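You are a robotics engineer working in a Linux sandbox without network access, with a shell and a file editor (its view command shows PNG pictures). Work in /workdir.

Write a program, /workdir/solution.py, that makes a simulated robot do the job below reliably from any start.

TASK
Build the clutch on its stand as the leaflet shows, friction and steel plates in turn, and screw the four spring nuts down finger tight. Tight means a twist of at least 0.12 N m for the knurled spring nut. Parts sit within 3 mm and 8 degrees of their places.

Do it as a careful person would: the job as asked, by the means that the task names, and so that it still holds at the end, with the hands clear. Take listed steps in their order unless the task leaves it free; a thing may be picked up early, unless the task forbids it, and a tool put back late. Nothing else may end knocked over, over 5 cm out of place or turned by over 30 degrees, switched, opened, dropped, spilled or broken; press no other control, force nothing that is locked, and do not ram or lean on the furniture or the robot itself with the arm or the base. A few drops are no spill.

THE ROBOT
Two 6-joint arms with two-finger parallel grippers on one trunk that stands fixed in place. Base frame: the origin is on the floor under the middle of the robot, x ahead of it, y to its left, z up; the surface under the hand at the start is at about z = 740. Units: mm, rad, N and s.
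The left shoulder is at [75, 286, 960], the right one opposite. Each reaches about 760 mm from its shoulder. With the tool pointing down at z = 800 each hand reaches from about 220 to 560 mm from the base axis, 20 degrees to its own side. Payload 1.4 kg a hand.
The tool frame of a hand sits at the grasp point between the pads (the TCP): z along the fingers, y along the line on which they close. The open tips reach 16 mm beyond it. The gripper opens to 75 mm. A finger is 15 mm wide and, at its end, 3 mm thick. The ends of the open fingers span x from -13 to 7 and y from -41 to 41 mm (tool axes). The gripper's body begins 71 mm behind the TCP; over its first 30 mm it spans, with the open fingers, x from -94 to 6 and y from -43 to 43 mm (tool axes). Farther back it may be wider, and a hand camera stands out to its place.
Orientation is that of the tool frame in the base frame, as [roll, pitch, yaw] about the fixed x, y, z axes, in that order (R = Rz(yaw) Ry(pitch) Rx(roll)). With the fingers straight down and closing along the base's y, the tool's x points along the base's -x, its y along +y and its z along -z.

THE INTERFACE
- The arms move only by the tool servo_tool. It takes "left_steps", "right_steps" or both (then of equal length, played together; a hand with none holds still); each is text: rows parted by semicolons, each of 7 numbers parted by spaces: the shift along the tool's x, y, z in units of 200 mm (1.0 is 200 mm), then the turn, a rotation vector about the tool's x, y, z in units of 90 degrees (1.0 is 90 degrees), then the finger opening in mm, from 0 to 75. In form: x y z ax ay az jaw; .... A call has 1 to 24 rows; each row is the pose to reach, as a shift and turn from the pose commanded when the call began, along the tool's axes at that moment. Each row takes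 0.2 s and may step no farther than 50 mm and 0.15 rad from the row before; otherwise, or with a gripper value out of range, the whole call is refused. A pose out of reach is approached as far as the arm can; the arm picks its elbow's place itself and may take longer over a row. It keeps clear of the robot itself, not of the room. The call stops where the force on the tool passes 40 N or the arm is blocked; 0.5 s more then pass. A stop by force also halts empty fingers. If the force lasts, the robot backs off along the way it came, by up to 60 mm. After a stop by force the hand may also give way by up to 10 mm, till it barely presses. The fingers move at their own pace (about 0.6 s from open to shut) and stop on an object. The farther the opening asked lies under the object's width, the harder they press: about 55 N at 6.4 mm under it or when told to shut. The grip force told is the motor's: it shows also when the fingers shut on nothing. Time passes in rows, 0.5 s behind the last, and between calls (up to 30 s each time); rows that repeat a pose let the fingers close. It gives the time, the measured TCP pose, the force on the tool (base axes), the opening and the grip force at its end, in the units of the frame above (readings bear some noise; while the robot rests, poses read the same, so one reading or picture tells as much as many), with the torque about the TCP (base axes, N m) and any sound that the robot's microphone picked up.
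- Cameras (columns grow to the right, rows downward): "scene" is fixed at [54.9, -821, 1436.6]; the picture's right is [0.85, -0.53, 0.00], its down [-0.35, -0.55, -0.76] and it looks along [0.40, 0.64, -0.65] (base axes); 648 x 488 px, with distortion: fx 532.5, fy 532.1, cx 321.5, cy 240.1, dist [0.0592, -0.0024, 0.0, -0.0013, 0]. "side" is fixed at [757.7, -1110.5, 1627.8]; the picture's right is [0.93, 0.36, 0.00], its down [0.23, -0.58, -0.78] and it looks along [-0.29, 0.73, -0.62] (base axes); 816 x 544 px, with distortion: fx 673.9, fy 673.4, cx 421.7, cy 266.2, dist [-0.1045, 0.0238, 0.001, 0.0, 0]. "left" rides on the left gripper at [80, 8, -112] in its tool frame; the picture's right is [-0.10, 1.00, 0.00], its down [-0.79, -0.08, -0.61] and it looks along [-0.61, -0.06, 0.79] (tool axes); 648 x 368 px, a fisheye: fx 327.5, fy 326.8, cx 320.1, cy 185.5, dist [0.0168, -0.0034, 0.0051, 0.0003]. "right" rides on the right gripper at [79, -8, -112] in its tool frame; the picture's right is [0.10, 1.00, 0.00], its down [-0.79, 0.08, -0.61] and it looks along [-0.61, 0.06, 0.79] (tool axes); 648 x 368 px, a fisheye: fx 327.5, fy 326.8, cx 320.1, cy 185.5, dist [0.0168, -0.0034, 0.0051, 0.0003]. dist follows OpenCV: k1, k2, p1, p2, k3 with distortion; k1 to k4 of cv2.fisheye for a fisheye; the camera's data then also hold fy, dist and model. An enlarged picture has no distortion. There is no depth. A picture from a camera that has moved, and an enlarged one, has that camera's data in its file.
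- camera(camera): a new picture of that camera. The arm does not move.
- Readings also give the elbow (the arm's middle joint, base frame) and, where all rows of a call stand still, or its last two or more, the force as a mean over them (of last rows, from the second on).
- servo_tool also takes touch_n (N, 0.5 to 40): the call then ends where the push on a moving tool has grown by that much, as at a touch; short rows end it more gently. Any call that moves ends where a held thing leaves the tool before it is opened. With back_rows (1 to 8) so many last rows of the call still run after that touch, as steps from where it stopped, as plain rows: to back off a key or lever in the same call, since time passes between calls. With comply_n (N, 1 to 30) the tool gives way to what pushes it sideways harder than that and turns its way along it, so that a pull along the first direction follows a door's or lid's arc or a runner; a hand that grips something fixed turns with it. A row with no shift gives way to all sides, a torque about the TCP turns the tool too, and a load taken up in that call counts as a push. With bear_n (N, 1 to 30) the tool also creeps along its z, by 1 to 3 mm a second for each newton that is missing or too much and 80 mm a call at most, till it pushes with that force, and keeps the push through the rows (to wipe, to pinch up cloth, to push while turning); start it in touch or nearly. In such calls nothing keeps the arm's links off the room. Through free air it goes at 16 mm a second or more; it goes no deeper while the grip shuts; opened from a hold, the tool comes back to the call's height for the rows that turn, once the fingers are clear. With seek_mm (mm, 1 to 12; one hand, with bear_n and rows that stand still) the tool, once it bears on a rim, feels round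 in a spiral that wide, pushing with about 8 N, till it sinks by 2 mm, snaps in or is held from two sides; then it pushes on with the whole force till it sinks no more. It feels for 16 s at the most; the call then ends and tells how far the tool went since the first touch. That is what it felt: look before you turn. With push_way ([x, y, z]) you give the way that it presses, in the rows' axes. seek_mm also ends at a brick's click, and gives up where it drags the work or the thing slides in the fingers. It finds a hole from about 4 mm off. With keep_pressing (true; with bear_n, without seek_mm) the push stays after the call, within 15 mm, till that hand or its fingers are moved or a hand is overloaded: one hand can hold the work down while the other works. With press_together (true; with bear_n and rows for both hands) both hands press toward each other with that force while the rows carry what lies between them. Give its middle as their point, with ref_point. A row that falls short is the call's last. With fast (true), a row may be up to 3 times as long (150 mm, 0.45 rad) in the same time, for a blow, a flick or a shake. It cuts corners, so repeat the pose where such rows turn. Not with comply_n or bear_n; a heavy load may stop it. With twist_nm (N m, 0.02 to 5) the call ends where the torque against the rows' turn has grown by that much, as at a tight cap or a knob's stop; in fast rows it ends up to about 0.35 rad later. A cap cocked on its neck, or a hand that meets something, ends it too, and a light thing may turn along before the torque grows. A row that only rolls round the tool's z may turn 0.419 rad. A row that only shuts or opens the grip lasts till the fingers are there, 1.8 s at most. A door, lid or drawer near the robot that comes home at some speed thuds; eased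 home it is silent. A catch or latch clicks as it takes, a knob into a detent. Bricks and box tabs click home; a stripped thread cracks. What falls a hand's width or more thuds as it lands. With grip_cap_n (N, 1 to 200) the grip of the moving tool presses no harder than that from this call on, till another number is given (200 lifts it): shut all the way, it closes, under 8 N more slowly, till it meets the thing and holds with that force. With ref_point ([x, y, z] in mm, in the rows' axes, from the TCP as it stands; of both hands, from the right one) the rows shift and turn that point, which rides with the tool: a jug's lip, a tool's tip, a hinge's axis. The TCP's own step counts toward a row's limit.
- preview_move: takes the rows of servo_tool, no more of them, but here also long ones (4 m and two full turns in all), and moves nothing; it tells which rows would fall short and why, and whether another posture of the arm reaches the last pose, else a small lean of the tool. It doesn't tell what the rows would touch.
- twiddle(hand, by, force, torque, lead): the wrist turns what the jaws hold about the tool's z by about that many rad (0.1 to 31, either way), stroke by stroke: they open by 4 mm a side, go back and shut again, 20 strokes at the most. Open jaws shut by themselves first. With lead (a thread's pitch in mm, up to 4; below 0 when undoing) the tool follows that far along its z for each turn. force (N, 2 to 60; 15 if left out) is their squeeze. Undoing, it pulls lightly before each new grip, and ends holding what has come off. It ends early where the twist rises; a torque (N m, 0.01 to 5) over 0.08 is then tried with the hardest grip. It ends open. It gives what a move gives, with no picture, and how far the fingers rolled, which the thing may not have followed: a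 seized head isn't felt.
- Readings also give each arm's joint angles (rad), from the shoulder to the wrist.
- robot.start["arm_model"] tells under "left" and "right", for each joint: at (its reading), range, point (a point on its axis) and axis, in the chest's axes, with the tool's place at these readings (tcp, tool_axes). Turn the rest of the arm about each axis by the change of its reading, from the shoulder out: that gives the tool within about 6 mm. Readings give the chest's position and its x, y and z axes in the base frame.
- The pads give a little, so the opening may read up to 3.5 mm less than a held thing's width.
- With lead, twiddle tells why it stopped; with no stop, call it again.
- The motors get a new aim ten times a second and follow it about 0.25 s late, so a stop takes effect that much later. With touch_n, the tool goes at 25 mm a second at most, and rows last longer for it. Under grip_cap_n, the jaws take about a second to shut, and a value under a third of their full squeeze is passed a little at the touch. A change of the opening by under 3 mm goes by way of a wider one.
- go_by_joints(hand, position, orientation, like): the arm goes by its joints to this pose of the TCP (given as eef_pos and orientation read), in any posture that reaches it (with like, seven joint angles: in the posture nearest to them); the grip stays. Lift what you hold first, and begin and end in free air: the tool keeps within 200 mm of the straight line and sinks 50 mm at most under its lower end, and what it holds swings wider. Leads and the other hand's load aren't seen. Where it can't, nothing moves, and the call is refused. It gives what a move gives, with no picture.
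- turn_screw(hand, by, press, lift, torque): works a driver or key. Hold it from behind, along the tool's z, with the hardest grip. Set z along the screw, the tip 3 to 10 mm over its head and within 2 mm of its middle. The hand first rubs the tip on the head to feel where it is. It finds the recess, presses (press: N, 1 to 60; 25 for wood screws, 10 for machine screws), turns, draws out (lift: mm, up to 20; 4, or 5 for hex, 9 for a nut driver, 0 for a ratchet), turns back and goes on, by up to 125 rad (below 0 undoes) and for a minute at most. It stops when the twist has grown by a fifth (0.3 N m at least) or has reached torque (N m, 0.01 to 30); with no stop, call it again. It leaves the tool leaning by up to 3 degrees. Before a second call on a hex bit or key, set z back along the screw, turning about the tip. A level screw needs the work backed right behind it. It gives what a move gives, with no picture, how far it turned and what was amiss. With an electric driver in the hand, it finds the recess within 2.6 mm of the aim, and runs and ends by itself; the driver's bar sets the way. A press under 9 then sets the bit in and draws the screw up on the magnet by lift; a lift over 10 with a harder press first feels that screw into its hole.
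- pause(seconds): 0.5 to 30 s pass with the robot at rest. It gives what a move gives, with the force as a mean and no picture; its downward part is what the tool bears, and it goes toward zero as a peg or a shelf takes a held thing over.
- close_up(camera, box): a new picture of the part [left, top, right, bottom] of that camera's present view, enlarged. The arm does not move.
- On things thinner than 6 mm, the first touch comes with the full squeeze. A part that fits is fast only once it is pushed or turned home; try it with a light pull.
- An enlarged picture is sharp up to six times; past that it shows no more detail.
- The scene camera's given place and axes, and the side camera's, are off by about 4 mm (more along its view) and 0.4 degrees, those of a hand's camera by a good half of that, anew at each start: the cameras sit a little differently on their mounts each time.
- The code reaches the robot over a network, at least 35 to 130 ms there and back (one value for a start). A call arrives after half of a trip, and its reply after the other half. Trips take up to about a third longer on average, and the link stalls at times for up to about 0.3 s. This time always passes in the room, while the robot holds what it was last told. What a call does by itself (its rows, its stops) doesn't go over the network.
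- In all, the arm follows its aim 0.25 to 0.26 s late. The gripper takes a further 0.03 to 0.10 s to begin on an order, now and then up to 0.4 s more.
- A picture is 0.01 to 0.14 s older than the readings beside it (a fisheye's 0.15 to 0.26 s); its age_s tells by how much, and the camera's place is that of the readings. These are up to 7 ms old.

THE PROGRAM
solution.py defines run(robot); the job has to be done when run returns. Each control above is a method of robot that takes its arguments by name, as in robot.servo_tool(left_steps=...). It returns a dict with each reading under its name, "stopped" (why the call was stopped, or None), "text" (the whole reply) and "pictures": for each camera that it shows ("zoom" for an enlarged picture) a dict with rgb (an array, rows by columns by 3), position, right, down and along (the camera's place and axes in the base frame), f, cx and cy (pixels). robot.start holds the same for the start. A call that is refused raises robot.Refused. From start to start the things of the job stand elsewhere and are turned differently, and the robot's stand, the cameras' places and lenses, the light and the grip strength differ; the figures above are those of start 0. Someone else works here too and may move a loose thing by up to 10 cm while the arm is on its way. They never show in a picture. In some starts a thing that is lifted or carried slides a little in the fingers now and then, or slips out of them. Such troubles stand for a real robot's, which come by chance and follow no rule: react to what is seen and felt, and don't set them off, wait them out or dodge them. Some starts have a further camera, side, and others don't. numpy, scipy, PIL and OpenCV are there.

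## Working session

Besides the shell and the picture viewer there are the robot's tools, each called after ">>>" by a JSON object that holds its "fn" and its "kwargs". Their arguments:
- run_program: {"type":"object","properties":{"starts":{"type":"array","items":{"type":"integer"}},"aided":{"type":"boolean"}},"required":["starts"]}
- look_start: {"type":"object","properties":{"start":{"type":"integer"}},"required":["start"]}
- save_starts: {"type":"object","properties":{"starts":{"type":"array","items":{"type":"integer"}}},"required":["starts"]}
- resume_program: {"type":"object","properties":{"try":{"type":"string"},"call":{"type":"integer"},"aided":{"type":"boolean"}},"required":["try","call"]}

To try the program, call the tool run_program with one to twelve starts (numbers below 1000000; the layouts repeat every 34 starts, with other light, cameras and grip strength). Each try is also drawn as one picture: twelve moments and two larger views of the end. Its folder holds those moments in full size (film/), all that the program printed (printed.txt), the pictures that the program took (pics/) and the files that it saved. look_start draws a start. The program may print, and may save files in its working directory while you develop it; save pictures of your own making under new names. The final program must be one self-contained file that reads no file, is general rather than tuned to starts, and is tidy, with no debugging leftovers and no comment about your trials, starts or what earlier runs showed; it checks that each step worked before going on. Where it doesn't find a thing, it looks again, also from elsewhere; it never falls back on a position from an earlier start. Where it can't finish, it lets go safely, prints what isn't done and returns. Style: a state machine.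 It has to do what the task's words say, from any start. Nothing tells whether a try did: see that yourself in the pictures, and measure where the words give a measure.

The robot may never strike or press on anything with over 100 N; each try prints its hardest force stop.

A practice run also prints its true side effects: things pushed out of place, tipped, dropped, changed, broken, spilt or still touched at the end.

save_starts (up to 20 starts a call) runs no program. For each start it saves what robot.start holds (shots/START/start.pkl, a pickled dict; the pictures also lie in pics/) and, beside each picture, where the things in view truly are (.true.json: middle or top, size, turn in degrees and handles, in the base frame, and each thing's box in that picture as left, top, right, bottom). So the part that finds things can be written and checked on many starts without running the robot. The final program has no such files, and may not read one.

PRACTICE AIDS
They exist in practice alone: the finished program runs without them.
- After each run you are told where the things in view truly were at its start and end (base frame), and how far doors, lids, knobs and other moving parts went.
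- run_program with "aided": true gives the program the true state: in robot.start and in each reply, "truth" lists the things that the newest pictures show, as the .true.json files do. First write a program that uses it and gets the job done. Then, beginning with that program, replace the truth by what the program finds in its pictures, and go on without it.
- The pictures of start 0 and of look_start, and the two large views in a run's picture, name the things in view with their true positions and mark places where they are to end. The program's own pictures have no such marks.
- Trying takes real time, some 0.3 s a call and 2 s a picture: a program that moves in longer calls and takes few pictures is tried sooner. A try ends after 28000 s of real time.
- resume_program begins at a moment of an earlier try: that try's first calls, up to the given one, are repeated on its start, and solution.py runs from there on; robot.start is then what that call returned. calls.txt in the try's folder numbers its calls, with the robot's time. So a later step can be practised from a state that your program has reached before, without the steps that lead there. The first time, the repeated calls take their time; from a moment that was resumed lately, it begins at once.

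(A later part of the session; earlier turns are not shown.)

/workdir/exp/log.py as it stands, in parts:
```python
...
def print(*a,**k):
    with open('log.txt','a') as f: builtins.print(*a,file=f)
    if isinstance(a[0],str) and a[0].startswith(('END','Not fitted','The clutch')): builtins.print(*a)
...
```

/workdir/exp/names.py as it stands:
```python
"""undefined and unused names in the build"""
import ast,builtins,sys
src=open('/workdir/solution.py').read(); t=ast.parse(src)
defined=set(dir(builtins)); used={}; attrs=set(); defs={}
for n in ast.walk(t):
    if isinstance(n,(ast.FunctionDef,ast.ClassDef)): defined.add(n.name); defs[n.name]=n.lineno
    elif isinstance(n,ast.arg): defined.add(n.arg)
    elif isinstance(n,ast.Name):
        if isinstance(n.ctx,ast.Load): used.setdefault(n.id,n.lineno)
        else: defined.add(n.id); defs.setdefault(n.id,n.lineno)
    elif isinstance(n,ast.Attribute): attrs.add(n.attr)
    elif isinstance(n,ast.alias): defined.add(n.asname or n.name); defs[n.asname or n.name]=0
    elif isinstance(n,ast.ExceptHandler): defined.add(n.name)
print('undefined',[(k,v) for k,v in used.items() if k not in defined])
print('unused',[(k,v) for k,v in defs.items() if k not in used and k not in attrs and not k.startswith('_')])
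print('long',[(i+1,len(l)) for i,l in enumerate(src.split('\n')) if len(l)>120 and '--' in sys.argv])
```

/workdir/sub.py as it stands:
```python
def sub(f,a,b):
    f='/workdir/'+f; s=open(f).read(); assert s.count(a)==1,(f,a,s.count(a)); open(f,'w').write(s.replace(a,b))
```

```bash
cd /workdir && cat src/a_geometry.py src/b_shapes.py
```

```text
import re
from copy import copy
from enum import Enum, auto

import cv2
import numpy as np
from numpy.linalg import inv, norm
from scipy.optimize import least_squares
from scipy.spatial import ConvexHull
from scipy.spatial.transform import Rotation

# ---------------------------------------------------------------------------
# Geometry. Lengths are in mm and poses are 4 x 4 matrices. The work is done in
# the stand's frame: its origin is on the shaft's axis, at the top of the red base.
# ---------------------------------------------------------------------------

DEG = np.pi / 180
EX, EY, EZ = np.eye(3)
ORIGIN = np.eye(4)


def unit(v):
    return v / np.maximum(norm(v, axis=-1, keepdims=True), 1e-12)


def rot(vector):
    return Rotation.from_rotvec(np.array(vector, float)).as_matrix()


def rotvec(R):
    return Rotation.from_matrix(np.array(R)).as_rotvec()


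def pose(place=(0, 0, 0), R=np.eye(3)):
    T = np.eye(4)
    T[:3, :3], T[:3, 3] = R, place
    return T


def spin(degrees):
    return pose(R=rot(EZ * degrees * DEG))


def raised(T, height):
    return pose(EZ * height) @ T


def turned(T, degrees, centre):
    """T turned about the upright line through centre."""
    return pose(centre) @ spin(degrees) @ pose(-centre) @ T


def carry(T, points):
    return np.asarray(points, float) @ T[:3, :3].T + T[:3, 3]


def nudged(T, step):
    """T shifted by step[:3] and turned about its own origin by step[3:]."""
    return pose(T[:3, 3] + step[:3], rot(step[3:]) @ T[:3, :3])


def step_to(A, B):
    """The step that nudges A into B."""
    return np.r_[B[:3, 3] - A[:3, 3], rotvec(B[:3, :3] @ A[:3, :3].T)]


def yaw_of(T):
    return np.arctan2(T[1, 0] - T[0, 1], T[0, 0] + T[1, 1]) / DEG


def tilt_of(T):
    return np.arccos(np.clip(T[2, 2], -1, 1)) / DEG


def wrap(angle, period=360):
    return (angle + period / 2) % period - period / 2


def levelled(T):
    return pose(T[:3, 3]) @ spin(yaw_of(T))


def hoop(radius, z, count=64):
    """Points on a level circle about the z axis."""
    a = np.arange(count) * 2 * np.pi / count
    return np.c_[radius * np.cos(a), radius * np.sin(a), z + 0 * a]


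def hand_pose(place, yaw=0, tilt=0, lean=0):
    """Fingers down; tilt swings the tips away from the camera, about the closing line."""
    R = rot(EZ * yaw * DEG) @ rot(-EY * tilt * DEG) @ rot(EX * lean * DEG)
    return pose(place, R @ np.diag([-1.0, 1, -1]))


class Chain:
    """Kinematics of one arm, for many joint vectors at once."""

    JOINTS = [0, 1, 3, 4, 5, 6]

    def __init__(self, model, chest):
        self.zero = np.array(model["at"])[self.JOINTS]
        self.low, self.high = np.array(model["range"])[self.JOINTS].T
        self.points = np.array(model["point"])[self.JOINTS] + chest
        self.axes = unit(np.array(model["axis"])[self.JOINTS])
        self.home = pose(np.array(model["tcp"]) + chest, rot(rotvec(np.array(model["tool_axes"]).T)))
        self.twists = np.zeros((6, 4, 4))
        for twist, axis, point in zip(self.twists, self.axes, self.points):
            twist[:3, :3] = np.cross(np.eye(3), axis)
            twist[:3, 3] = np.cross(point, axis)

    def frames(self, q):
        """Tool poses, and a point and the direction of each joint's axis."""
        turn = (np.atleast_2d(q) - self.zero)[..., None, None]
        links = np.eye(4) + np.sin(turn) * self.twists + (1 - np.cos(turn)) * (self.twists @ self.twists)
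        for j in range(1, 6):
            links[:, j] = links[:, j - 1] @ links[:, j]
        points = np.einsum("njab,jb->nja", links[..., :3, :3], self.points) + links[..., :3, 3]
        axes = np.einsum("njab,jb->nja", links[..., :3, :3], self.axes)
        return links[:, 5] @ self.home, points, axes

    def tool(self, q):
        T = self.frames(q)[0]
        return T if np.ndim(q) > 1 else T[0]

    def guess(self, targets):
        wrist = targets[:, :3, 3] - 190 * targets[:, :3, 2] - self.points[0]
        q = np.tile([0, 0.6, 1.2, 1.3, np.pi / 2, 0], (len(targets), 1))
        q[:, 0] = np.arctan2(wrist[:, 1], wrist[:, 0])
        heading = np.arctan2(-targets[:, 0, 1], targets[:, 1, 1])
        q[:, 5] = np.clip(wrap(q[:, 0] - heading, 2 * np.pi), self.low[5], self.high[5])
        return q

    def solve(self, targets, seed=None):
        """Joint vectors for the tool poses, and which of them reach their pose."""
        q = self.guess(targets) if seed is None else np.array(np.broadcast_to(seed, (len(targets), 6)))
        todo = np.arange(len(q))
        for _ in range(40):
            T, points, axes = self.frames(q[todo])
            turn = rotvec(targets[todo, :3, :3] @ T[:, :3, :3].transpose(0, 2, 1))
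            error = np.c_[targets[todo, :3, 3] - T[:, :3, 3], 200 * turn]
            J = np.concatenate([np.cross(axes, T[:, None, :3, 3] - points), 200 * axes], 2)
            step = np.linalg.solve(J @ J.transpose(0, 2, 1) + 9 * np.eye(6), J @ error[..., None])[..., 0]
            step /= np.maximum(1, np.abs(step).max(1, keepdims=True) / 0.35)
            q[todo] = np.clip(q[todo] + step, self.low, self.high)
            todo = todo[np.abs(error).max(1) > 0.02]
            if not len(todo):
                break
        reached = np.ones(len(q), bool)
        reached[todo] = False
        return q, reached


# ---------------------------------------------------------------------------
# Shapes: what each thing looks like, as rings and convex blocks about its z.
# ---------------------------------------------------------------------------

def ring(inner, outer, bottom, top, x=0, y=0):
    return x, y, inner, outer, bottom, top


def tube(inner, outer, bottom, top, chamfer, countersink):
    """Two rings that make one with its outer and inner rims broken."""
    low = max(chamfer, countersink)
    return [ring(inner, outer, bottom + low, top - low), ring(inner + countersink, outer - chamfer, bottom, top)]


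def block(*layers):
    """Corners of a convex block from its rectangles (z, x from, x to, half width in y)."""
    return np.array([(x, y, z) for z, x0, x1, w in layers for x in (x0, x1) for y in (-w, w)], float)


def cuboid(x, y, half_x, half_y, bottom, top):
    return block(*[(z, x - half_x, x + half_x, half_y) for z in (bottom, top)]) + y * EY


def around(count, corners, first=0):
    return [carry(spin(first + 360 * k / count), corners) for k in range(count)]


def alone(shape):
    return [(shape, ORIGIN)]


class Shape:
    """Gives the edges that an eye sees of a solid, and tells what the solid hides."""

    SKIN = 0.15

    def __init__(self, rings=(), blocks=(), circles=(), lines=(), spacing=2.0):
        self.rings, self.spacing = np.array(rings, float).reshape(-1, 6), spacing
        circles, lines, faces = list(circles), list(lines), []
        for x, y, inner, outer, bottom, top in self.rings:
            circles += [(x, y, r, z) for r in (inner, outer) if r for z in (bottom, top)]
        for corners in blocks:
            hull = ConvexHull(corners)
            faces.append(np.unique(hull.equations.round(5), axis=0))
            for i, j in np.ndindex(hull.neighbors.shape):
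                k = hull.neighbors[i, j]
                if k > i and hull.equations[i, :3] @ hull.equations[k, :3] < 0.97:
                    lines.append(corners[np.delete(hull.simplices[i], j)])
        most = max(map(len, faces), default=1)
        self.faces = np.array([np.resize(f, (most, 4)) for f in faces]).reshape(-1, most, 4)
        pieces = [self.circle(*c) for c in circles] + [self.line(*ends) for ends in lines]
        self.creases = np.vstack(pieces)

    def circle(self, x, y, radius, z):
        a = np.linspace(0, 2 * np.pi, int(2 * np.pi * radius / self.spacing) + 4, endpoint=False)
        c, s, o = np.cos(a), np.sin(a), 0 * a
        return np.c_[x + radius * c, y + radius * s, z + o, -s, c, o]

    def line(self, a, b):
        a, b = np.array(a, float), np.array(b, float)
        count = int(round(norm(b - a) / self.spacing))
        along = (np.arange(count)[:, None] + 0.5) / max(count, 1)
        return np.c_[a + along * (b - a), np.tile(unit(b - a), (count, 1))]

    def edges(self, eye):
        """Points and tangents of the edges in view of the eye, in the shape's frame."""
        pieces = [self.creases]
        for x, y, _, radius, bottom, top in self.rings:
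            dx, dy = eye[:2] - (x, y)
            if np.hypot(dx, dy) > 1.05 * radius:
                for side in (-1, 1):
                    a = np.arctan2(dy, dx) + side * np.arccos(radius / np.hypot(dx, dy))
                    foot = x + radius * np.cos(a), y + radius * np.sin(a)
                    pieces.append(self.line((*foot, bottom), (*foot, top)))
        edges = np.vstack(pieces)
        edges = edges[~self.hides(eye, edges[:, :3])]
        return edges[:, :3], edges[:, 3:]

    def hides(self, eye, points, skin=SKIN):
        """Which points the solid, shrunk by skin, hides from the eye."""
        way = eye - points + 1e-7
        x, y, inner, outer, bottom, top = self.rings.T[..., None]
        px, py, flat = points[:, 0] - x, points[:, 1] - y, (way[:, :2] ** 2).sum(1)
        nearest = -(px * way[:, 0] + py * way[:, 1]) / flat
        miss = px ** 2 + py ** 2 - nearest ** 2 * flat
        wall = np.sqrt(np.maximum((outer - skin) ** 2 - miss, 0) / flat)
        bore = np.sqrt(np.maximum((inner > 0) * (inner + skin) ** 2 - miss, 0) / flat)
        a, b = (bottom + skin - points[:, 2]) / way[:, 2], (top - skin - points[:, 2]) / way[:, 2]
        enter = np.maximum(np.maximum(np.minimum(a, b), nearest - wall), 0)
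        leave = np.minimum(np.minimum(np.maximum(a, b), nearest + wall), 1)
        hidden = ((leave > enter) & ((enter < nearest - bore) | (leave > nearest + bore))).any(0)
        if len(self.faces):
            rate = self.faces[..., :3] @ way.T
            cross = -(self.faces[..., :3] @ points.T + self.faces[..., 3:] + skin) / rate
            enter = np.where(rate < 0, cross, 0).max(1)
            hidden |= (np.where(rate > 0, cross, 1).min(1) > np.maximum(enter, 0)).any(0)
        return hidden


class Coil:
    """Gives the edges that an eye sees of a wire wound about z, whose heights are given after so many turns."""

    def __init__(self, radius, wire, turns, heights):
        t = np.linspace(0, turns[-1], 240)
        self.core = np.c_[radius * np.cos(2 * np.pi * t), radius * np.sin(2 * np.pi * t), np.interp(t, turns, heights)]
        self.wire, self.along = wire, unit(np.gradient(self.core, axis=0))

    def edges(self, eye):
        side = self.wire * unit(np.cross(self.along, eye - self.core))
        points = np.vstack([self.core + side, self.core - side])
        to_core = self.core - points[:, None]
        ahead = (to_core @ unit(eye - points)[..., None])[..., 0]
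        seen = ~((ahead > 1.5 * self.wire) & ((to_core ** 2).sum(2) - ahead ** 2 < 1.1 * self.wire ** 2)).any(1)
        return points[seen], np.vstack([self.along] * 2)[seen]


def finger_shape():
    """The finger on the tool's +y side as the hand camera sees it, with its pad at y = 0."""
    layers = [(15.5, -2.25, 6, 2.55), (13, -7.25, 6.5, 2.75), (0, -19, 6.5, 5), (-12, -25.5, 6.5, 7),
              (-30, -38.5, 6.5, 14.5), (-48, -50.5, 6.5, 22)]
    corners = [np.array([(x, y, z) for x in (x0, x1) for y in (0, t)], float) for z, x0, x1, t in layers]
    pairs = list(zip(corners, corners[1:]))
    shape = Shape(blocks=[np.vstack(pair) for pair in pairs], spacing=1)
    lines = [(a[3], b[3]) for a, b in pairs] + [(a[0], b[0]) for a, b in pairs[:4]]
    lines += [corners[0][ends] for ends in ([2, 3], [0, 2], [0, 1])]
    shape.creases = np.vstack([shape.line(*ends) for ends in lines])
    return shape


def basket_shape():
    def half(side):
        layers = (8.1, 0, 0), (26.5, 0, 0), (29, 2.5, 1.5)
        return np.array([(x, side * y, z) for z, cut, thin in layers for x, y in (
            (51.4 + thin, 0), (55.15, 0), (49.7 + thin + cut / 5, 13.4 - cut), (53.15 + cut / 5, 14.1 - cut))])
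    rivets = [(33.1 * np.cos(a), 33.1 * np.sin(a), 4, 8.6) for a in np.arange(8) * np.pi / 4]
    return Shape([ring(13.5, 58.8, 0, 5.3), ring(13.5, 16, 5.3, 18.3), ring(16, 54.9, 5.3, 8.1)],
                 around(8, half(1), 22.5) + around(8, half(-1), 22.5), rivets, spacing=2.5)


def hub_shape():
    posts = [ring(0, *size, *post) for post in POSTS for size in ((4.5, 16.5, 40.75), (3, 42.25, 52.25))]
    teeth = around(12, block((3.75, 33, 38.3, 3.75), (14.75, 33, 38.3, 3.75), (18.5, 33, 35, 0.3)))
    square = around(4, [(6.5, -6.5, 16.5), (6.5, 6.5, 16.5)])
    return Shape([ring(0, 49.75, 0, 3.75), ring(32, 34, 3.75, 18.5), ring(0, 32, 3.75, 16.5)] + posts,
                 teeth, lines=square, spacing=2.5)


def steel_plate_shape():
    tooth = block(*[(z, x, x, half) for x, half in ((36.4, 4.4), (39.7, 5)) for z in (0, 1.6)])
    shape = Shape([ring(39.4, 49.3, 0, 1.6)], around(12, tooth, 15))
    x, y = shape.creases[:, :2].T
    seams = (abs(np.hypot(x, y) - 39.6) < 0.45) & (abs(wrap(np.arctan2(y, x) / DEG, 30)) > 7.7)
    shape.creases = shape.creases[~seams]
    return shape


def pressure_plate_shape():
    return Shape([ring(9, 49.2, 0, 7), ring(14.9, 17.4, 7, 16.9), ring(9, 14.9, 7, 12.1)],
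                 around(4, block((7, 30.1, 46.4, 1.25), (8.2, 30.1, 46.4, 1.25))),
                 [(*post, 5.3, 7) for post in POSTS])


class Kind:
    """A sort of part. Its origin is the middle of its underside.

    period: the turn in degrees after which it looks alike, 0 if it is round.
    grip: its width between the pads, the height of the pinch, and how far the fingertips
    reach below the pinch. bulk: rings that enclose it. detail: its shape from close by.
    turns: those about its axis that are hard to tell apart.
    """

    def __init__(self, name, shape, period, grip, bulk=None, detail=None, turns=(0,)):
        self.name, self.shape, self.period = name, shape, period
        self.detail, self.turns = alone(detail or shape), turns
        self.width, self.pinch, self.reach = grip
        self.bulk = shape.rings * (1, 1, 0, 1, 1, 1) if bulk is None else np.array(bulk, float)
        self.radius, self.height = self.bulk[:, 3].max(), self.bulk[:, 5].max()
        self.large = self.radius > 30
        self.grain = 1 if self.large else 0.5
        self.skin = np.vstack([hoop(r, z, 16) + (x, y, 0) for x, y, _, r, *ends in self.bulk[:3]
                               for z in np.linspace(*ends, 2 if self.large else 5)])


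POSTS = [(18.75, 18.75), (18.75, -18.75), (-18.75, 18.75), (-18.75, -18.75)]
PITCH = 1    # of the studs on the hub's posts
FLUTES = 24  # round a nut
PIN_STEM = 11.1
FINGER = finger_shape()
PALM = Shape(blocks=[block((-100, -94, 10, 75), (-53, -94, 10, 75))])
SHELF = 0, 0, 164, 434, 798, 860  # the robot's own shelf, on which its arms stand, in its base frame
TRUNK = Shape(blocks=[cuboid(*np.add(SHELF, (0, 0, 6, 6, 0, 0)))], spacing=100)
STAND = Shape(
    [ring(0, 20.8, 0, 10), ring(0, 8.4, 10, 29.7)],
    [block((-12, -60.65, 60.65, 60.65), (0, -59.85, 59.85, 59.85)),
     block((29.7, -5.9, 5.9, 5.9), (38.6, -5.9, 5.9, 5.9), (42.5, -3.1, 3.1, 3.1))],
    spacing=3)

# The stand's board, with the rails, pegs and block that are made to hold the parts.
BOARD_TOP, TABLE_TOP, RAIL_TOP = -16, -26, -9.5
BOARD = -65.5, 0, 161, 440, TABLE_TOP, BOARD_TOP
BLOCK = -188, -112.5, 14.5, 14.5, BOARD_TOP, -3
RAILS = [(x, y + side, 51, 3.2, BOARD_TOP, RAIL_TOP) for side in (-26, 26)
         for x, y in ((14.5, 215), (14.5, 360), (-142.5, 360), (14.5, -360), (-142.5, -360))]
PEGS = [ring(0, 4, BOARD_TOP, RAIL_TOP, -120, y) for y in (-66.5, -22, 22, 66.5)]
PEDESTAL = -187.5, 112.5, 11.3, 11.3, BOARD_TOP, -9
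TRAY = Shape(PEGS, [cuboid(*box) for box in [BOARD, BLOCK] + RAILS], [(*BLOCK[:2], 6, BLOCK[5])], spacing=3)

BUSH = Kind("bush", Shape(tube(8.9, 12.06, 0, 18.1, 1, 0.7), spacing=1), 0, (24, 11, 6))
BASKET = Kind("basket", basket_shape(), 45, (32, 15, 4.5),
              [ring(0, 58.5, 0, 6.5), ring(0, 16, 0, 18.3), ring(51, 55.2, 0, 29)])
WASHER = Kind("thrust washer", Shape([ring(9, 16, 0, 1.9)], spacing=1), 0, (32, 1, 4))
HUB = Kind("hub", hub_shape(), 90, (62, 34, 9),
           [ring(0, 49.75, 0, 3.75), ring(0, 38.3, 0, 18.5)]
           + [ring(0, radius, 0, top, *post) for post in POSTS for radius, top in ((4.5, 41), (3, 52.5))])
FRICTION_PLATE = Kind(
    "friction plate", Shape([ring(39.8, 49.5, 0, 3)], around(8, block((0.7, 48.5, 54.9, 6), (2.5, 48.5, 54.9, 6)))),
    45, (9.75, 1.5, 4.5), [ring(39.8, 55, 0, 3)])
STEEL_PLATE = Kind("steel plate", steel_plate_shape(), 30, (13, 0.8, 4.2), [ring(36.3, 49.5, 0, 2)], turns=(0, 15))
PRESSURE_PLATE = Kind("pressure plate", pressure_plate_shape(), 90, (35, 14.5, 4.5),
                      [ring(0, 49.5, 0, 6), ring(0, 17.5, 0, 17)])
BEARING = Kind(
    "release bearing",
    Shape(tube(6.05, 14, 0, 8, 0.35, 0.4), circles=[(0, 0, r, z) for r in (8.25, 12) for z in (0, 8)], spacing=1),
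    0, (28, 6, 3.5))
SPRING = Kind("spring", Shape([ring(5.4, 7.2, 0.8, 19.2)], spacing=0.8), 0, (14.6, 10.5, 5.5), [ring(0, 7.3, 0, 20)],
              Coil(6.37, 0.87, (0, 0.3, 5.3, 5.65), (1.05, 1.05, 19, 19)), range(0, 360, 30))
NUT = Kind("spring nut", Shape([ring(2.9, 7.92, 0, 10.3), ring(2.9, 7.32, 1, 10.9)], spacing=0.8), 0, (16, 7, 4.5))
PIN = Kind("lifter pin", Shape([ring(0, 5.4, 1, PIN_STEM), ring(0, 9, PIN_STEM, 19.05)], spacing=0.8), 0, (18, 16, 4),
           [ring(0, 5.8, 0, PIN_STEM), ring(0, 9, PIN_STEM, 19.3)])
PLATES = FRICTION_PLATE, STEEL_PLATE
LARGE = (BASKET, HUB, PRESSURE_PLATE) + PLATES
ALIKE = BUSH, WASHER, BEARING, SPRING  # at both ends


def fingers(opening):
    side = pose(EY * opening / 2)
    return [(FINGER, side), (FINGER, np.diag([1.0, -1, 1, 1]) @ side)]
```

```bash
cd /workdir && sed -n 110,316p src/g_plan.py; sed -n 1,12p src/f_finding.py; sed -n 44,66p src/f_finding.py; grep -n -i "trial\|debug\|start [0-9]\|TODO\|earlier\|open(" solution.py
```

```text
def grasps(part, cramped):
    """The ways to take a part; where it is cramped, also shallower, off centre or with less of a gap."""
    kind, ways, tilts = part.kind, [(0, 0, GAP)], TILTS
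    if kind.large:
        part = Part(kind, levelled(part.T))
    if cramped:
        tall = kind.height - kind.pinch + kind.reach > 9 if part.upright else abs(tilt_of(part.T) - 90) > 25
        ways = [(up, along, gap) for up in (0, 2.5, 6)[:2 + tall] for along in (0, -3, 3)[:1 if kind.large else 3]
                for gap in (GAP, 3.5)]
        tilts += (-18, 22, 50)
    back, found = inv(part.T), []
    for point, yaw, width, reach, skew in pinches(part, cramped):
        level = carry(spin(yaw), EX)
        for tilt in tilts:
            tool = hand_pose(point, yaw, tilt) @ pose(-pinch_point(tilt, reach))
            found += [Grasp(back @ pose(up * EZ + along * level) @ tool, width, gap + skew / 14,
                            skew / 5 + (up + abs(along)) / 2) for up, along, gap in ways]
    return found


def rate(room, arm, poses, opening, floor=-np.inf):
    """How good each tool pose is: by clearance, reach to spare and an easy posture. Below 0 it won't do."""
    poses = np.array(poses)
    opening = np.broadcast_to(opening, len(poses))
    spare, space = arm.solve(poses)[1], np.full(len(poses), -10.0)
    for jaw in set(opening[spare > 0]):
        some = (spare > 0) & (opening == jaw)
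        space[some] = room.space(poses[some], hand_points(jaw), floor)
    askew = np.abs(wrap(hand_yaw(poses) - arm.bearing(poses[0, :3, 3]))) / 60 + np.abs(hand_tilt(poses) - 15) / 25
    return np.where(space > 0, 5 + 2.5 * np.minimum(space, 4) + np.minimum(spare, 12) / 4 - askew, space - 1)


def rated_grasps(room, arm, part, cramped):
    """The grasps that the arm can make: (rating, tool pose, grasp)."""
    ways = grasps(part, cramped)
    tools = part.T @ np.array([grasp.local for grasp in ways])
    floor = floor_at(part.middle) if part.kind is WASHER else room.support(part.kind, part.middle, not part.upright)
    ratings = rate(room, arm, tools, [grasp.opening for grasp in ways], floor)
    eyes = (raised(tools, 12) @ arm.mount)[:, :3, 3]
    blind = room.from_body(part.middle + np.linspace(0, 1, 15)[:, None] * (eyes - part.middle)[:, None]).min(1) < 0
    if blind.any():  # worse still if the hand can't peer past the robot's body from farther out
        blind = blind * (1 + 2 * (arm.solve(pose(50 * room.trunk[:3, 0] + 45 * EZ) @ tools)[1] < 0))
    return [(rating - grasp.handicap - 6 * hidden, tool, grasp)
            for rating, hidden, tool, grasp in zip(ratings, blind, tools, ways) if rating > 0]


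def hemmed_in(arms, room, part):
    """Whether the clutch, once it is built, will be in the way of taking the part."""
    later = copy(room)
    later.loose = []
    later.built = [Part(step.kind, raised(place, step.seat)) for step in set(STEPS) for place in step.places(Room())]
    return all(rating < 13 for arm in arms for rating, _, _ in rated_grasps(later, arm, part, False))


def best_place(room, arm, step, hold, width, margin, favourite=None):
    """The place and turn, in the datum's frame, at which the arm best fits a part that it holds so; and its rating."""
    places = step.fittings(room)
    tools = raised(step.datum(room), step.release[1] - step.seat) @ places @ inv(hold)
    spare = arm.solve(raised(tools, room.top + APPROACH - step.release[1]))[1]
    rating = np.where(spare > margin, rate(room, arm, tools, width + 2 * LET_GO) * np.clip(0.5 + spare / 20, 0, 1), -10)
    best = np.argmax(rating + 4 * (rating > 0) * [np.array_equal(place, favourite) for place in places])
    return places[best], rating[best]


def free_spots(room, arm, builder, part):
    """Clear places on the board that both arms reach, with ratings; the best few."""
    grid = np.array([(x, y, BOARD_TOP + 2.0) for x in range(-195, 70, 15) for y in range(-405, 410, 15)])
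    room_for = part.kind.radius + (4 if part.kind.large else 16)
    disc = np.vstack([hoop(r, 0, 12) for r in np.linspace(3, room_for, 4)])
    space = np.minimum(room.clearance(grid[:, None] + disc, BOARD_TOP), -beside(BOARD, grid) - room_for)
    free = (space > 4) & ((grid[:, 0] < -60) | (norm(grid, axis=1) > 140))
    grid, rating = grid[free], np.minimum(space[free], 20) / 5
    if not len(grid):
        return []
    top, tilts = EZ * 70, np.array([0, 15, 30, 45])
    reached = builder.solve([hand_pose(top, builder.bearing(top), tilt) for tilt in tilts])[1] > 5 - tilts / 4.4
    for hand, tilt in ((builder, tilts[reached.argmax()]), (arm, 45)):
        poses = np.array([hand_pose(point + 15 * EZ, hand.bearing(point), tilt) for point in grid])
        spare = np.minimum(hand.solve(poses)[1], room.space(poses, HAND_BODY))
        rating += np.where(spare > 0, np.minimum(spare, 15) / 4, -20)
    rating -= norm(grid - part.middle, axis=1) / 120
    spots = []
    for k in np.argsort(-rating):
        if rating[k] > -8 and len(spots) < 6 and all(norm(grid[k] - point) > 50 for point, _ in spots):
            spots.append((grid[k] - 2 * EZ, rating[k]))
    return spots


def best_spot(room, arm, spots, part, hold, width):
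    """The tool pose that best sets down a part held so, and its rating.

    It is best left standing. One that lies may also be laid along the arm, to be stood up from there.
    """
    kind, poses, bonuses = part.kind, [], []
    for tilt in [hand_tilt(levelled(part.T) @ inv(hold))] if kind.large else [*range(-30, 48, 5), 48]:
        tool = hand_pose((0, 0, 0), 0, tilt)
        T = tool @ hold
        lean = Part(kind, T).lean
        if lean < RIGHTING.get(kind, 5):
            bonus, yaws = np.full(7, 6 - 2.5 * lean / RIGHTING.get(kind, 5)), np.linspace(-90, 90, 7)
        elif 66 < lean < 116 and not part.upright:
            turns = np.array([160, 180, 200] + [-20, 0, 20] * (kind in ALIKE) + [115, 245, 90, 270])
            bonus, yaws = -2 - abs(lean - 88) / 10 - abs(wrap(turns, 180)) / 15, turns - Part(kind, T).heading
        else:
            continue
        bottom = carry(T, kind.skin)[:, 2].min()
        drop = max(0.0, bottom - carry(tool, hand_points(0))[:, 2].min())
        foot = np.r_[Part(kind, T).middle[:2], bottom - drop]
        for point, rating in spots if drop < 4.5 else ():
            poses += [pose(point) @ spin(arm.bearing(point) + yaw) @ pose(-foot) @ tool for yaw in yaws]
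            bonuses += list(bonus + rating / 2 - drop / 3)
    if not poses:
        return None, -np.inf
    rating = rate(room, arm, poses, width + 2 * WIDE_GAP, BOARD_TOP)
    rating = np.where(rating > 0, rating / 2 + bonuses, -np.inf)
    return poses[rating.argmax()], rating.max()


def any_spot(room, arm, spots, part, hold):
    """A tool pose that sets down a part held so, however it then comes to lie."""
    for point, _ in spots:
        for tilt in (hand_tilt(part.T @ inv(hold)), 15, 30, 0):
            tool = hand_pose(point, arm.bearing(point), tilt)
            bottom = carry(tool, np.vstack([hand_points(0), carry(hold, part.kind.skin)]))[:, 2].min()
            tool = pose(np.r_[(point - Part(part.kind, tool @ hold).middle)[:2], point[2] - bottom]) @ tool
            if rate(room, arm, [tool], 40, BOARD_TOP)[0] > 0:
                return tool
    raise Unreachable("there is no place to set the %s down" % part.kind.name)


def shortlist(room, arm, part, cramped, misses):
    """The best grasp of each sort, best first. Grasps like those that went wrong count for less."""
    def like(tool, other):
        return norm((tool - other)[:3, 3]) < 15 and abs(wrap(hand_yaw(tool) - hand_yaw(other), 180)) < 25

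    rated = [(rating - 4 * sum(hand is arm and like(tool, other) for hand, other in misses), tool, grasp)
             for rating, tool, grasp in rated_grasps(room, arm, part, cramped)]
    sorts = {}
    for rating, tool, grasp in sorted(rated, key=lambda entry: -entry[0]):
        side = round(grasp.local[:3, 3] @ grasp.local[:3, 1] / 45) if part.upright else round(hand_yaw(tool) / 45)
        sorts.setdefault((round(hand_tilt(tool)), grasp.width, side), (rating, grasp))
    return list(sorts.values())


def make_plan(room, arm, builder, step, part, misses):
    """The best that the arm can do with the part: fit it in this step, or else bring it to where that is easier."""
    best, spots, at_stand = Plan(-np.inf, arm, part), None, copy(arm)
    at_stand.frame = arm.calibrated
    for cramped in (False, True):
        choices = shortlist(room, arm, part, cramped, misses)
        for rating, grasp in choices if (part.upright or part.kind.large) and part.kind is step.kind else ():
            if rating + 10 > best.rating:
                placing = best_place(room, at_stand, step, inv(grasp.local), grasp.width, 1)[1]
                if placing > 0 and min(rating, placing + 3) + 10 > best.rating:
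                    best = Plan(min(rating, placing + 3) + 10, arm, part, grasp)
        for rating, grasp in choices[:14] if best.rating < 19 else ():
            spots = free_spots(room, arm, builder, part) if spots is None else spots
            spot, setting = best_spot(room, arm, spots, part, inv(grasp.local), grasp.width)
            if 0.6 * rating + 0.5 * setting > best.rating:
                best = Plan(0.6 * rating + 0.5 * setting, arm, part, grasp, spot)
        if best.grasp and choices and choices[0][0] > 13:
            break
    return best


def nut_pose(post, yaw, tilt):
    """The tool pose whose pads cover a nut over all of its way down the stud at post."""
    return hand_pose((*post[:2], 69), yaw, tilt) @ pose(-pinch_point(tilt, 5))


def sweep(room, arm, post, tilt):
    """The first and the last yaw of the longest clockwise turn that the hand can make about a nut."""
    yaws = arm.bearing(post) + np.arange(75, -76, -7.5)
    poses = np.array([nut_pose(post, yaw, tilt) for yaw in yaws])
    good = (rate(room, arm, poses, NUT.width + 9) > 9) & (arm.solve(raised(poses, APPROACH))[1] > 2)
    runs = [(a, b) for a in range(len(yaws)) for b in range(a, len(yaws)) if good[a:b + 1].all()]
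    return yaws[list(max(runs, key=lambda run: run[1] - run[0], default=(10, 10)))]


def find_placed(view, step, seat, unscrewed):
    """The part that was let go over its seat, at whatever height and whichever way up it has come to rest."""
    def near(guess):
        fit = locate(view, alone(kind.shape), guess, [3, 3, 3, 3, 3, 4], 5, turns, tries=3)
        fit.T = steadied(view, kind, fit.T, seat)
        real = fit.T[2, 3] > step.seat - 3.5 and (kind.large or has_colour(view, Part(kind, fit.T)) > 0.1)
        return fit if real else Fit(seat)

    kind, turns = step.kind, (-4, 0, 4) if step.kind.period else (0,)
    fit = best_of(near(raised(seat, height)) for height in np.arange(0, (step.gate or 45) - step.seat + 5, 5))
    if kind.large and not sits(step, seat, fit.T, False):
        level = raised(seat, fit.T[2, 3] - step.seat)
        tips = [np.r_[0, 0, 0, carry(spin(way), 7 * DEG * EX)] for way in range(0, 360, 45)]
        fit = best_of([fit] + [near(nudged(level, tip)) for tip in tips])
    elif kind is PIN:
        on_its_head = near(flipped(PIN, raised(fit.T, PIN_STEM)))
        fit = on_its_head if on_its_head.match > max(0.3, 0.8 * fit.match) else fit
    elif unscrewed and fit.T[2, 3] < step.seat + 3 and knurl(view, fit.T) < -0.3:
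        fit.T = flipped(NUT, fit.T)
    return fit


def sits(step, seat, T, unscrewed):
    """Whether a part at T is in its seat; or on its way there, if it is a nut that is yet to be screwed down."""
    high = step.gate - 1.5 if unscrewed else step.seat + 2.5
    return norm((T - seat)[:2, 3]) < 2.5 and T[2, 3] < high and tilt_of(T) < (6 if step.kind.large else 9)


# ---------------------------------------------------------------------------
# Finding things: the board, the leaflet and the loose parts in a picture.
# ---------------------------------------------------------------------------

UNSEEN_LEAFLET = pose((115, 0, TABLE_TOP)), 440  # where it may be, at the worst
COLOURS = [NUT], [SPRING, BUSH], [BEARING], [PIN, WASHER]  # small parts that are blue, yellow, red and dark


def register(view, body, pivot, doubt, span, grain, least, shifts):
    """Corrects the view's camera pose by a body whose place is known, give or take one of the level shifts.
    return view.sample(view.rgb, view.project(flat).reshape(len(xs), -1, 2)), view.shows(flat).reshape(len(xs), -1)


def find_leaflet(views):
    """The pose of the middle of the leaflet's foot and half its width, from where table turns to paper."""
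    xs, ys, feet = np.arange(98.0, 280, 2), np.arange(-450.0, 450, 6), []
    for view in views:
        rgb, seen = from_above(view, xs, ys, TABLE_TOP)
        red, blue, level = tints(rgb)
        grey = seen & (abs(red) < 0.13) & (abs(blue) < 0.15)
        step = grey[6:] & grey[:-6] & (level[6:] - level[:-6] > 0.25)
        feet += [(xs[column.argmax() + 5], y) for column, y in zip(step.T, ys) if column.any()]
    if len(feet) < 20:
        return None
    feet = np.array(feet)
    lines = [carry(spin(-yaw), np.c_[feet, 0 * feet[:, 0]]) for yaw in range(-30, 31)]
    votes = np.array([(abs(p[:, :1] - xs) < 3.5).sum(0) for p in lines])
    k, column = np.unravel_index(votes.argmax(), votes.shape)
    x, y, _ = lines[k][abs(lines[k][:, 0] - xs[column]) < 5].T
    ends = np.percentile(y, (2, 98))
    return spin(k - 30) @ pose((np.median(x) - 2, ends.mean(), TABLE_TOP)), np.ptp(ends) / 2 + 30


136:        todo = np.arange(len(q))
138:            T, points, axes = self.frames(q[todo])
139:            turn = rotvec(targets[todo, :3, :3] @ T[:, :3, :3].transpose(0, 2, 1))
140:            error = np.c_[targets[todo, :3, 3] - T[:, :3, 3], 200 * turn]
144:            q[todo] = np.clip(q[todo] + step, self.low, self.high)
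145:            todo = todo[np.abs(error).max(1) > 0.02]
146:            if not len(todo):
149:        reached[todo] = False
```

```bash
cd /workdir && python3 - <<'E'
from sub import sub
sub('src/a_geometry.py','''import re
from copy''','''"""Builds the clutch on its stand, in the leaflet's order, and screws its spring nuts down finger tight.

The hand cameras find the stand and the parts by fitting their shapes to the edges in a picture.
Each part is picked, lined up over its seat by eye, lowered, let go, and then seen to sit there.
The state machine that does this is the class Job, at the end of the file.
"""

import re
from copy''')
E
python3 build.py && python3 exp/names.py -- && python3 -c "import solution; print('ok')" && rm -rf src_047 && cp -r src src_047 && cp solution.py exp/solution_047.py && md5sum solution.py && wc solution.py && tail -5 solution.py
```

```text
undefined []
unused [('prepare', 2237), ('survey', 2288), ('choose', 2321), ('pick', 2362), ('check', 2434), ('screw', 2470), ('recover', 2495), ('finish', 2516)]
long []
ok
6a3e6730a2f8a62a9ed92b55f4c51e60  solution.py
  2528  16406 125561 solution.py
        return State.DONE


def run(robot):
    Job(robot).run()
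```

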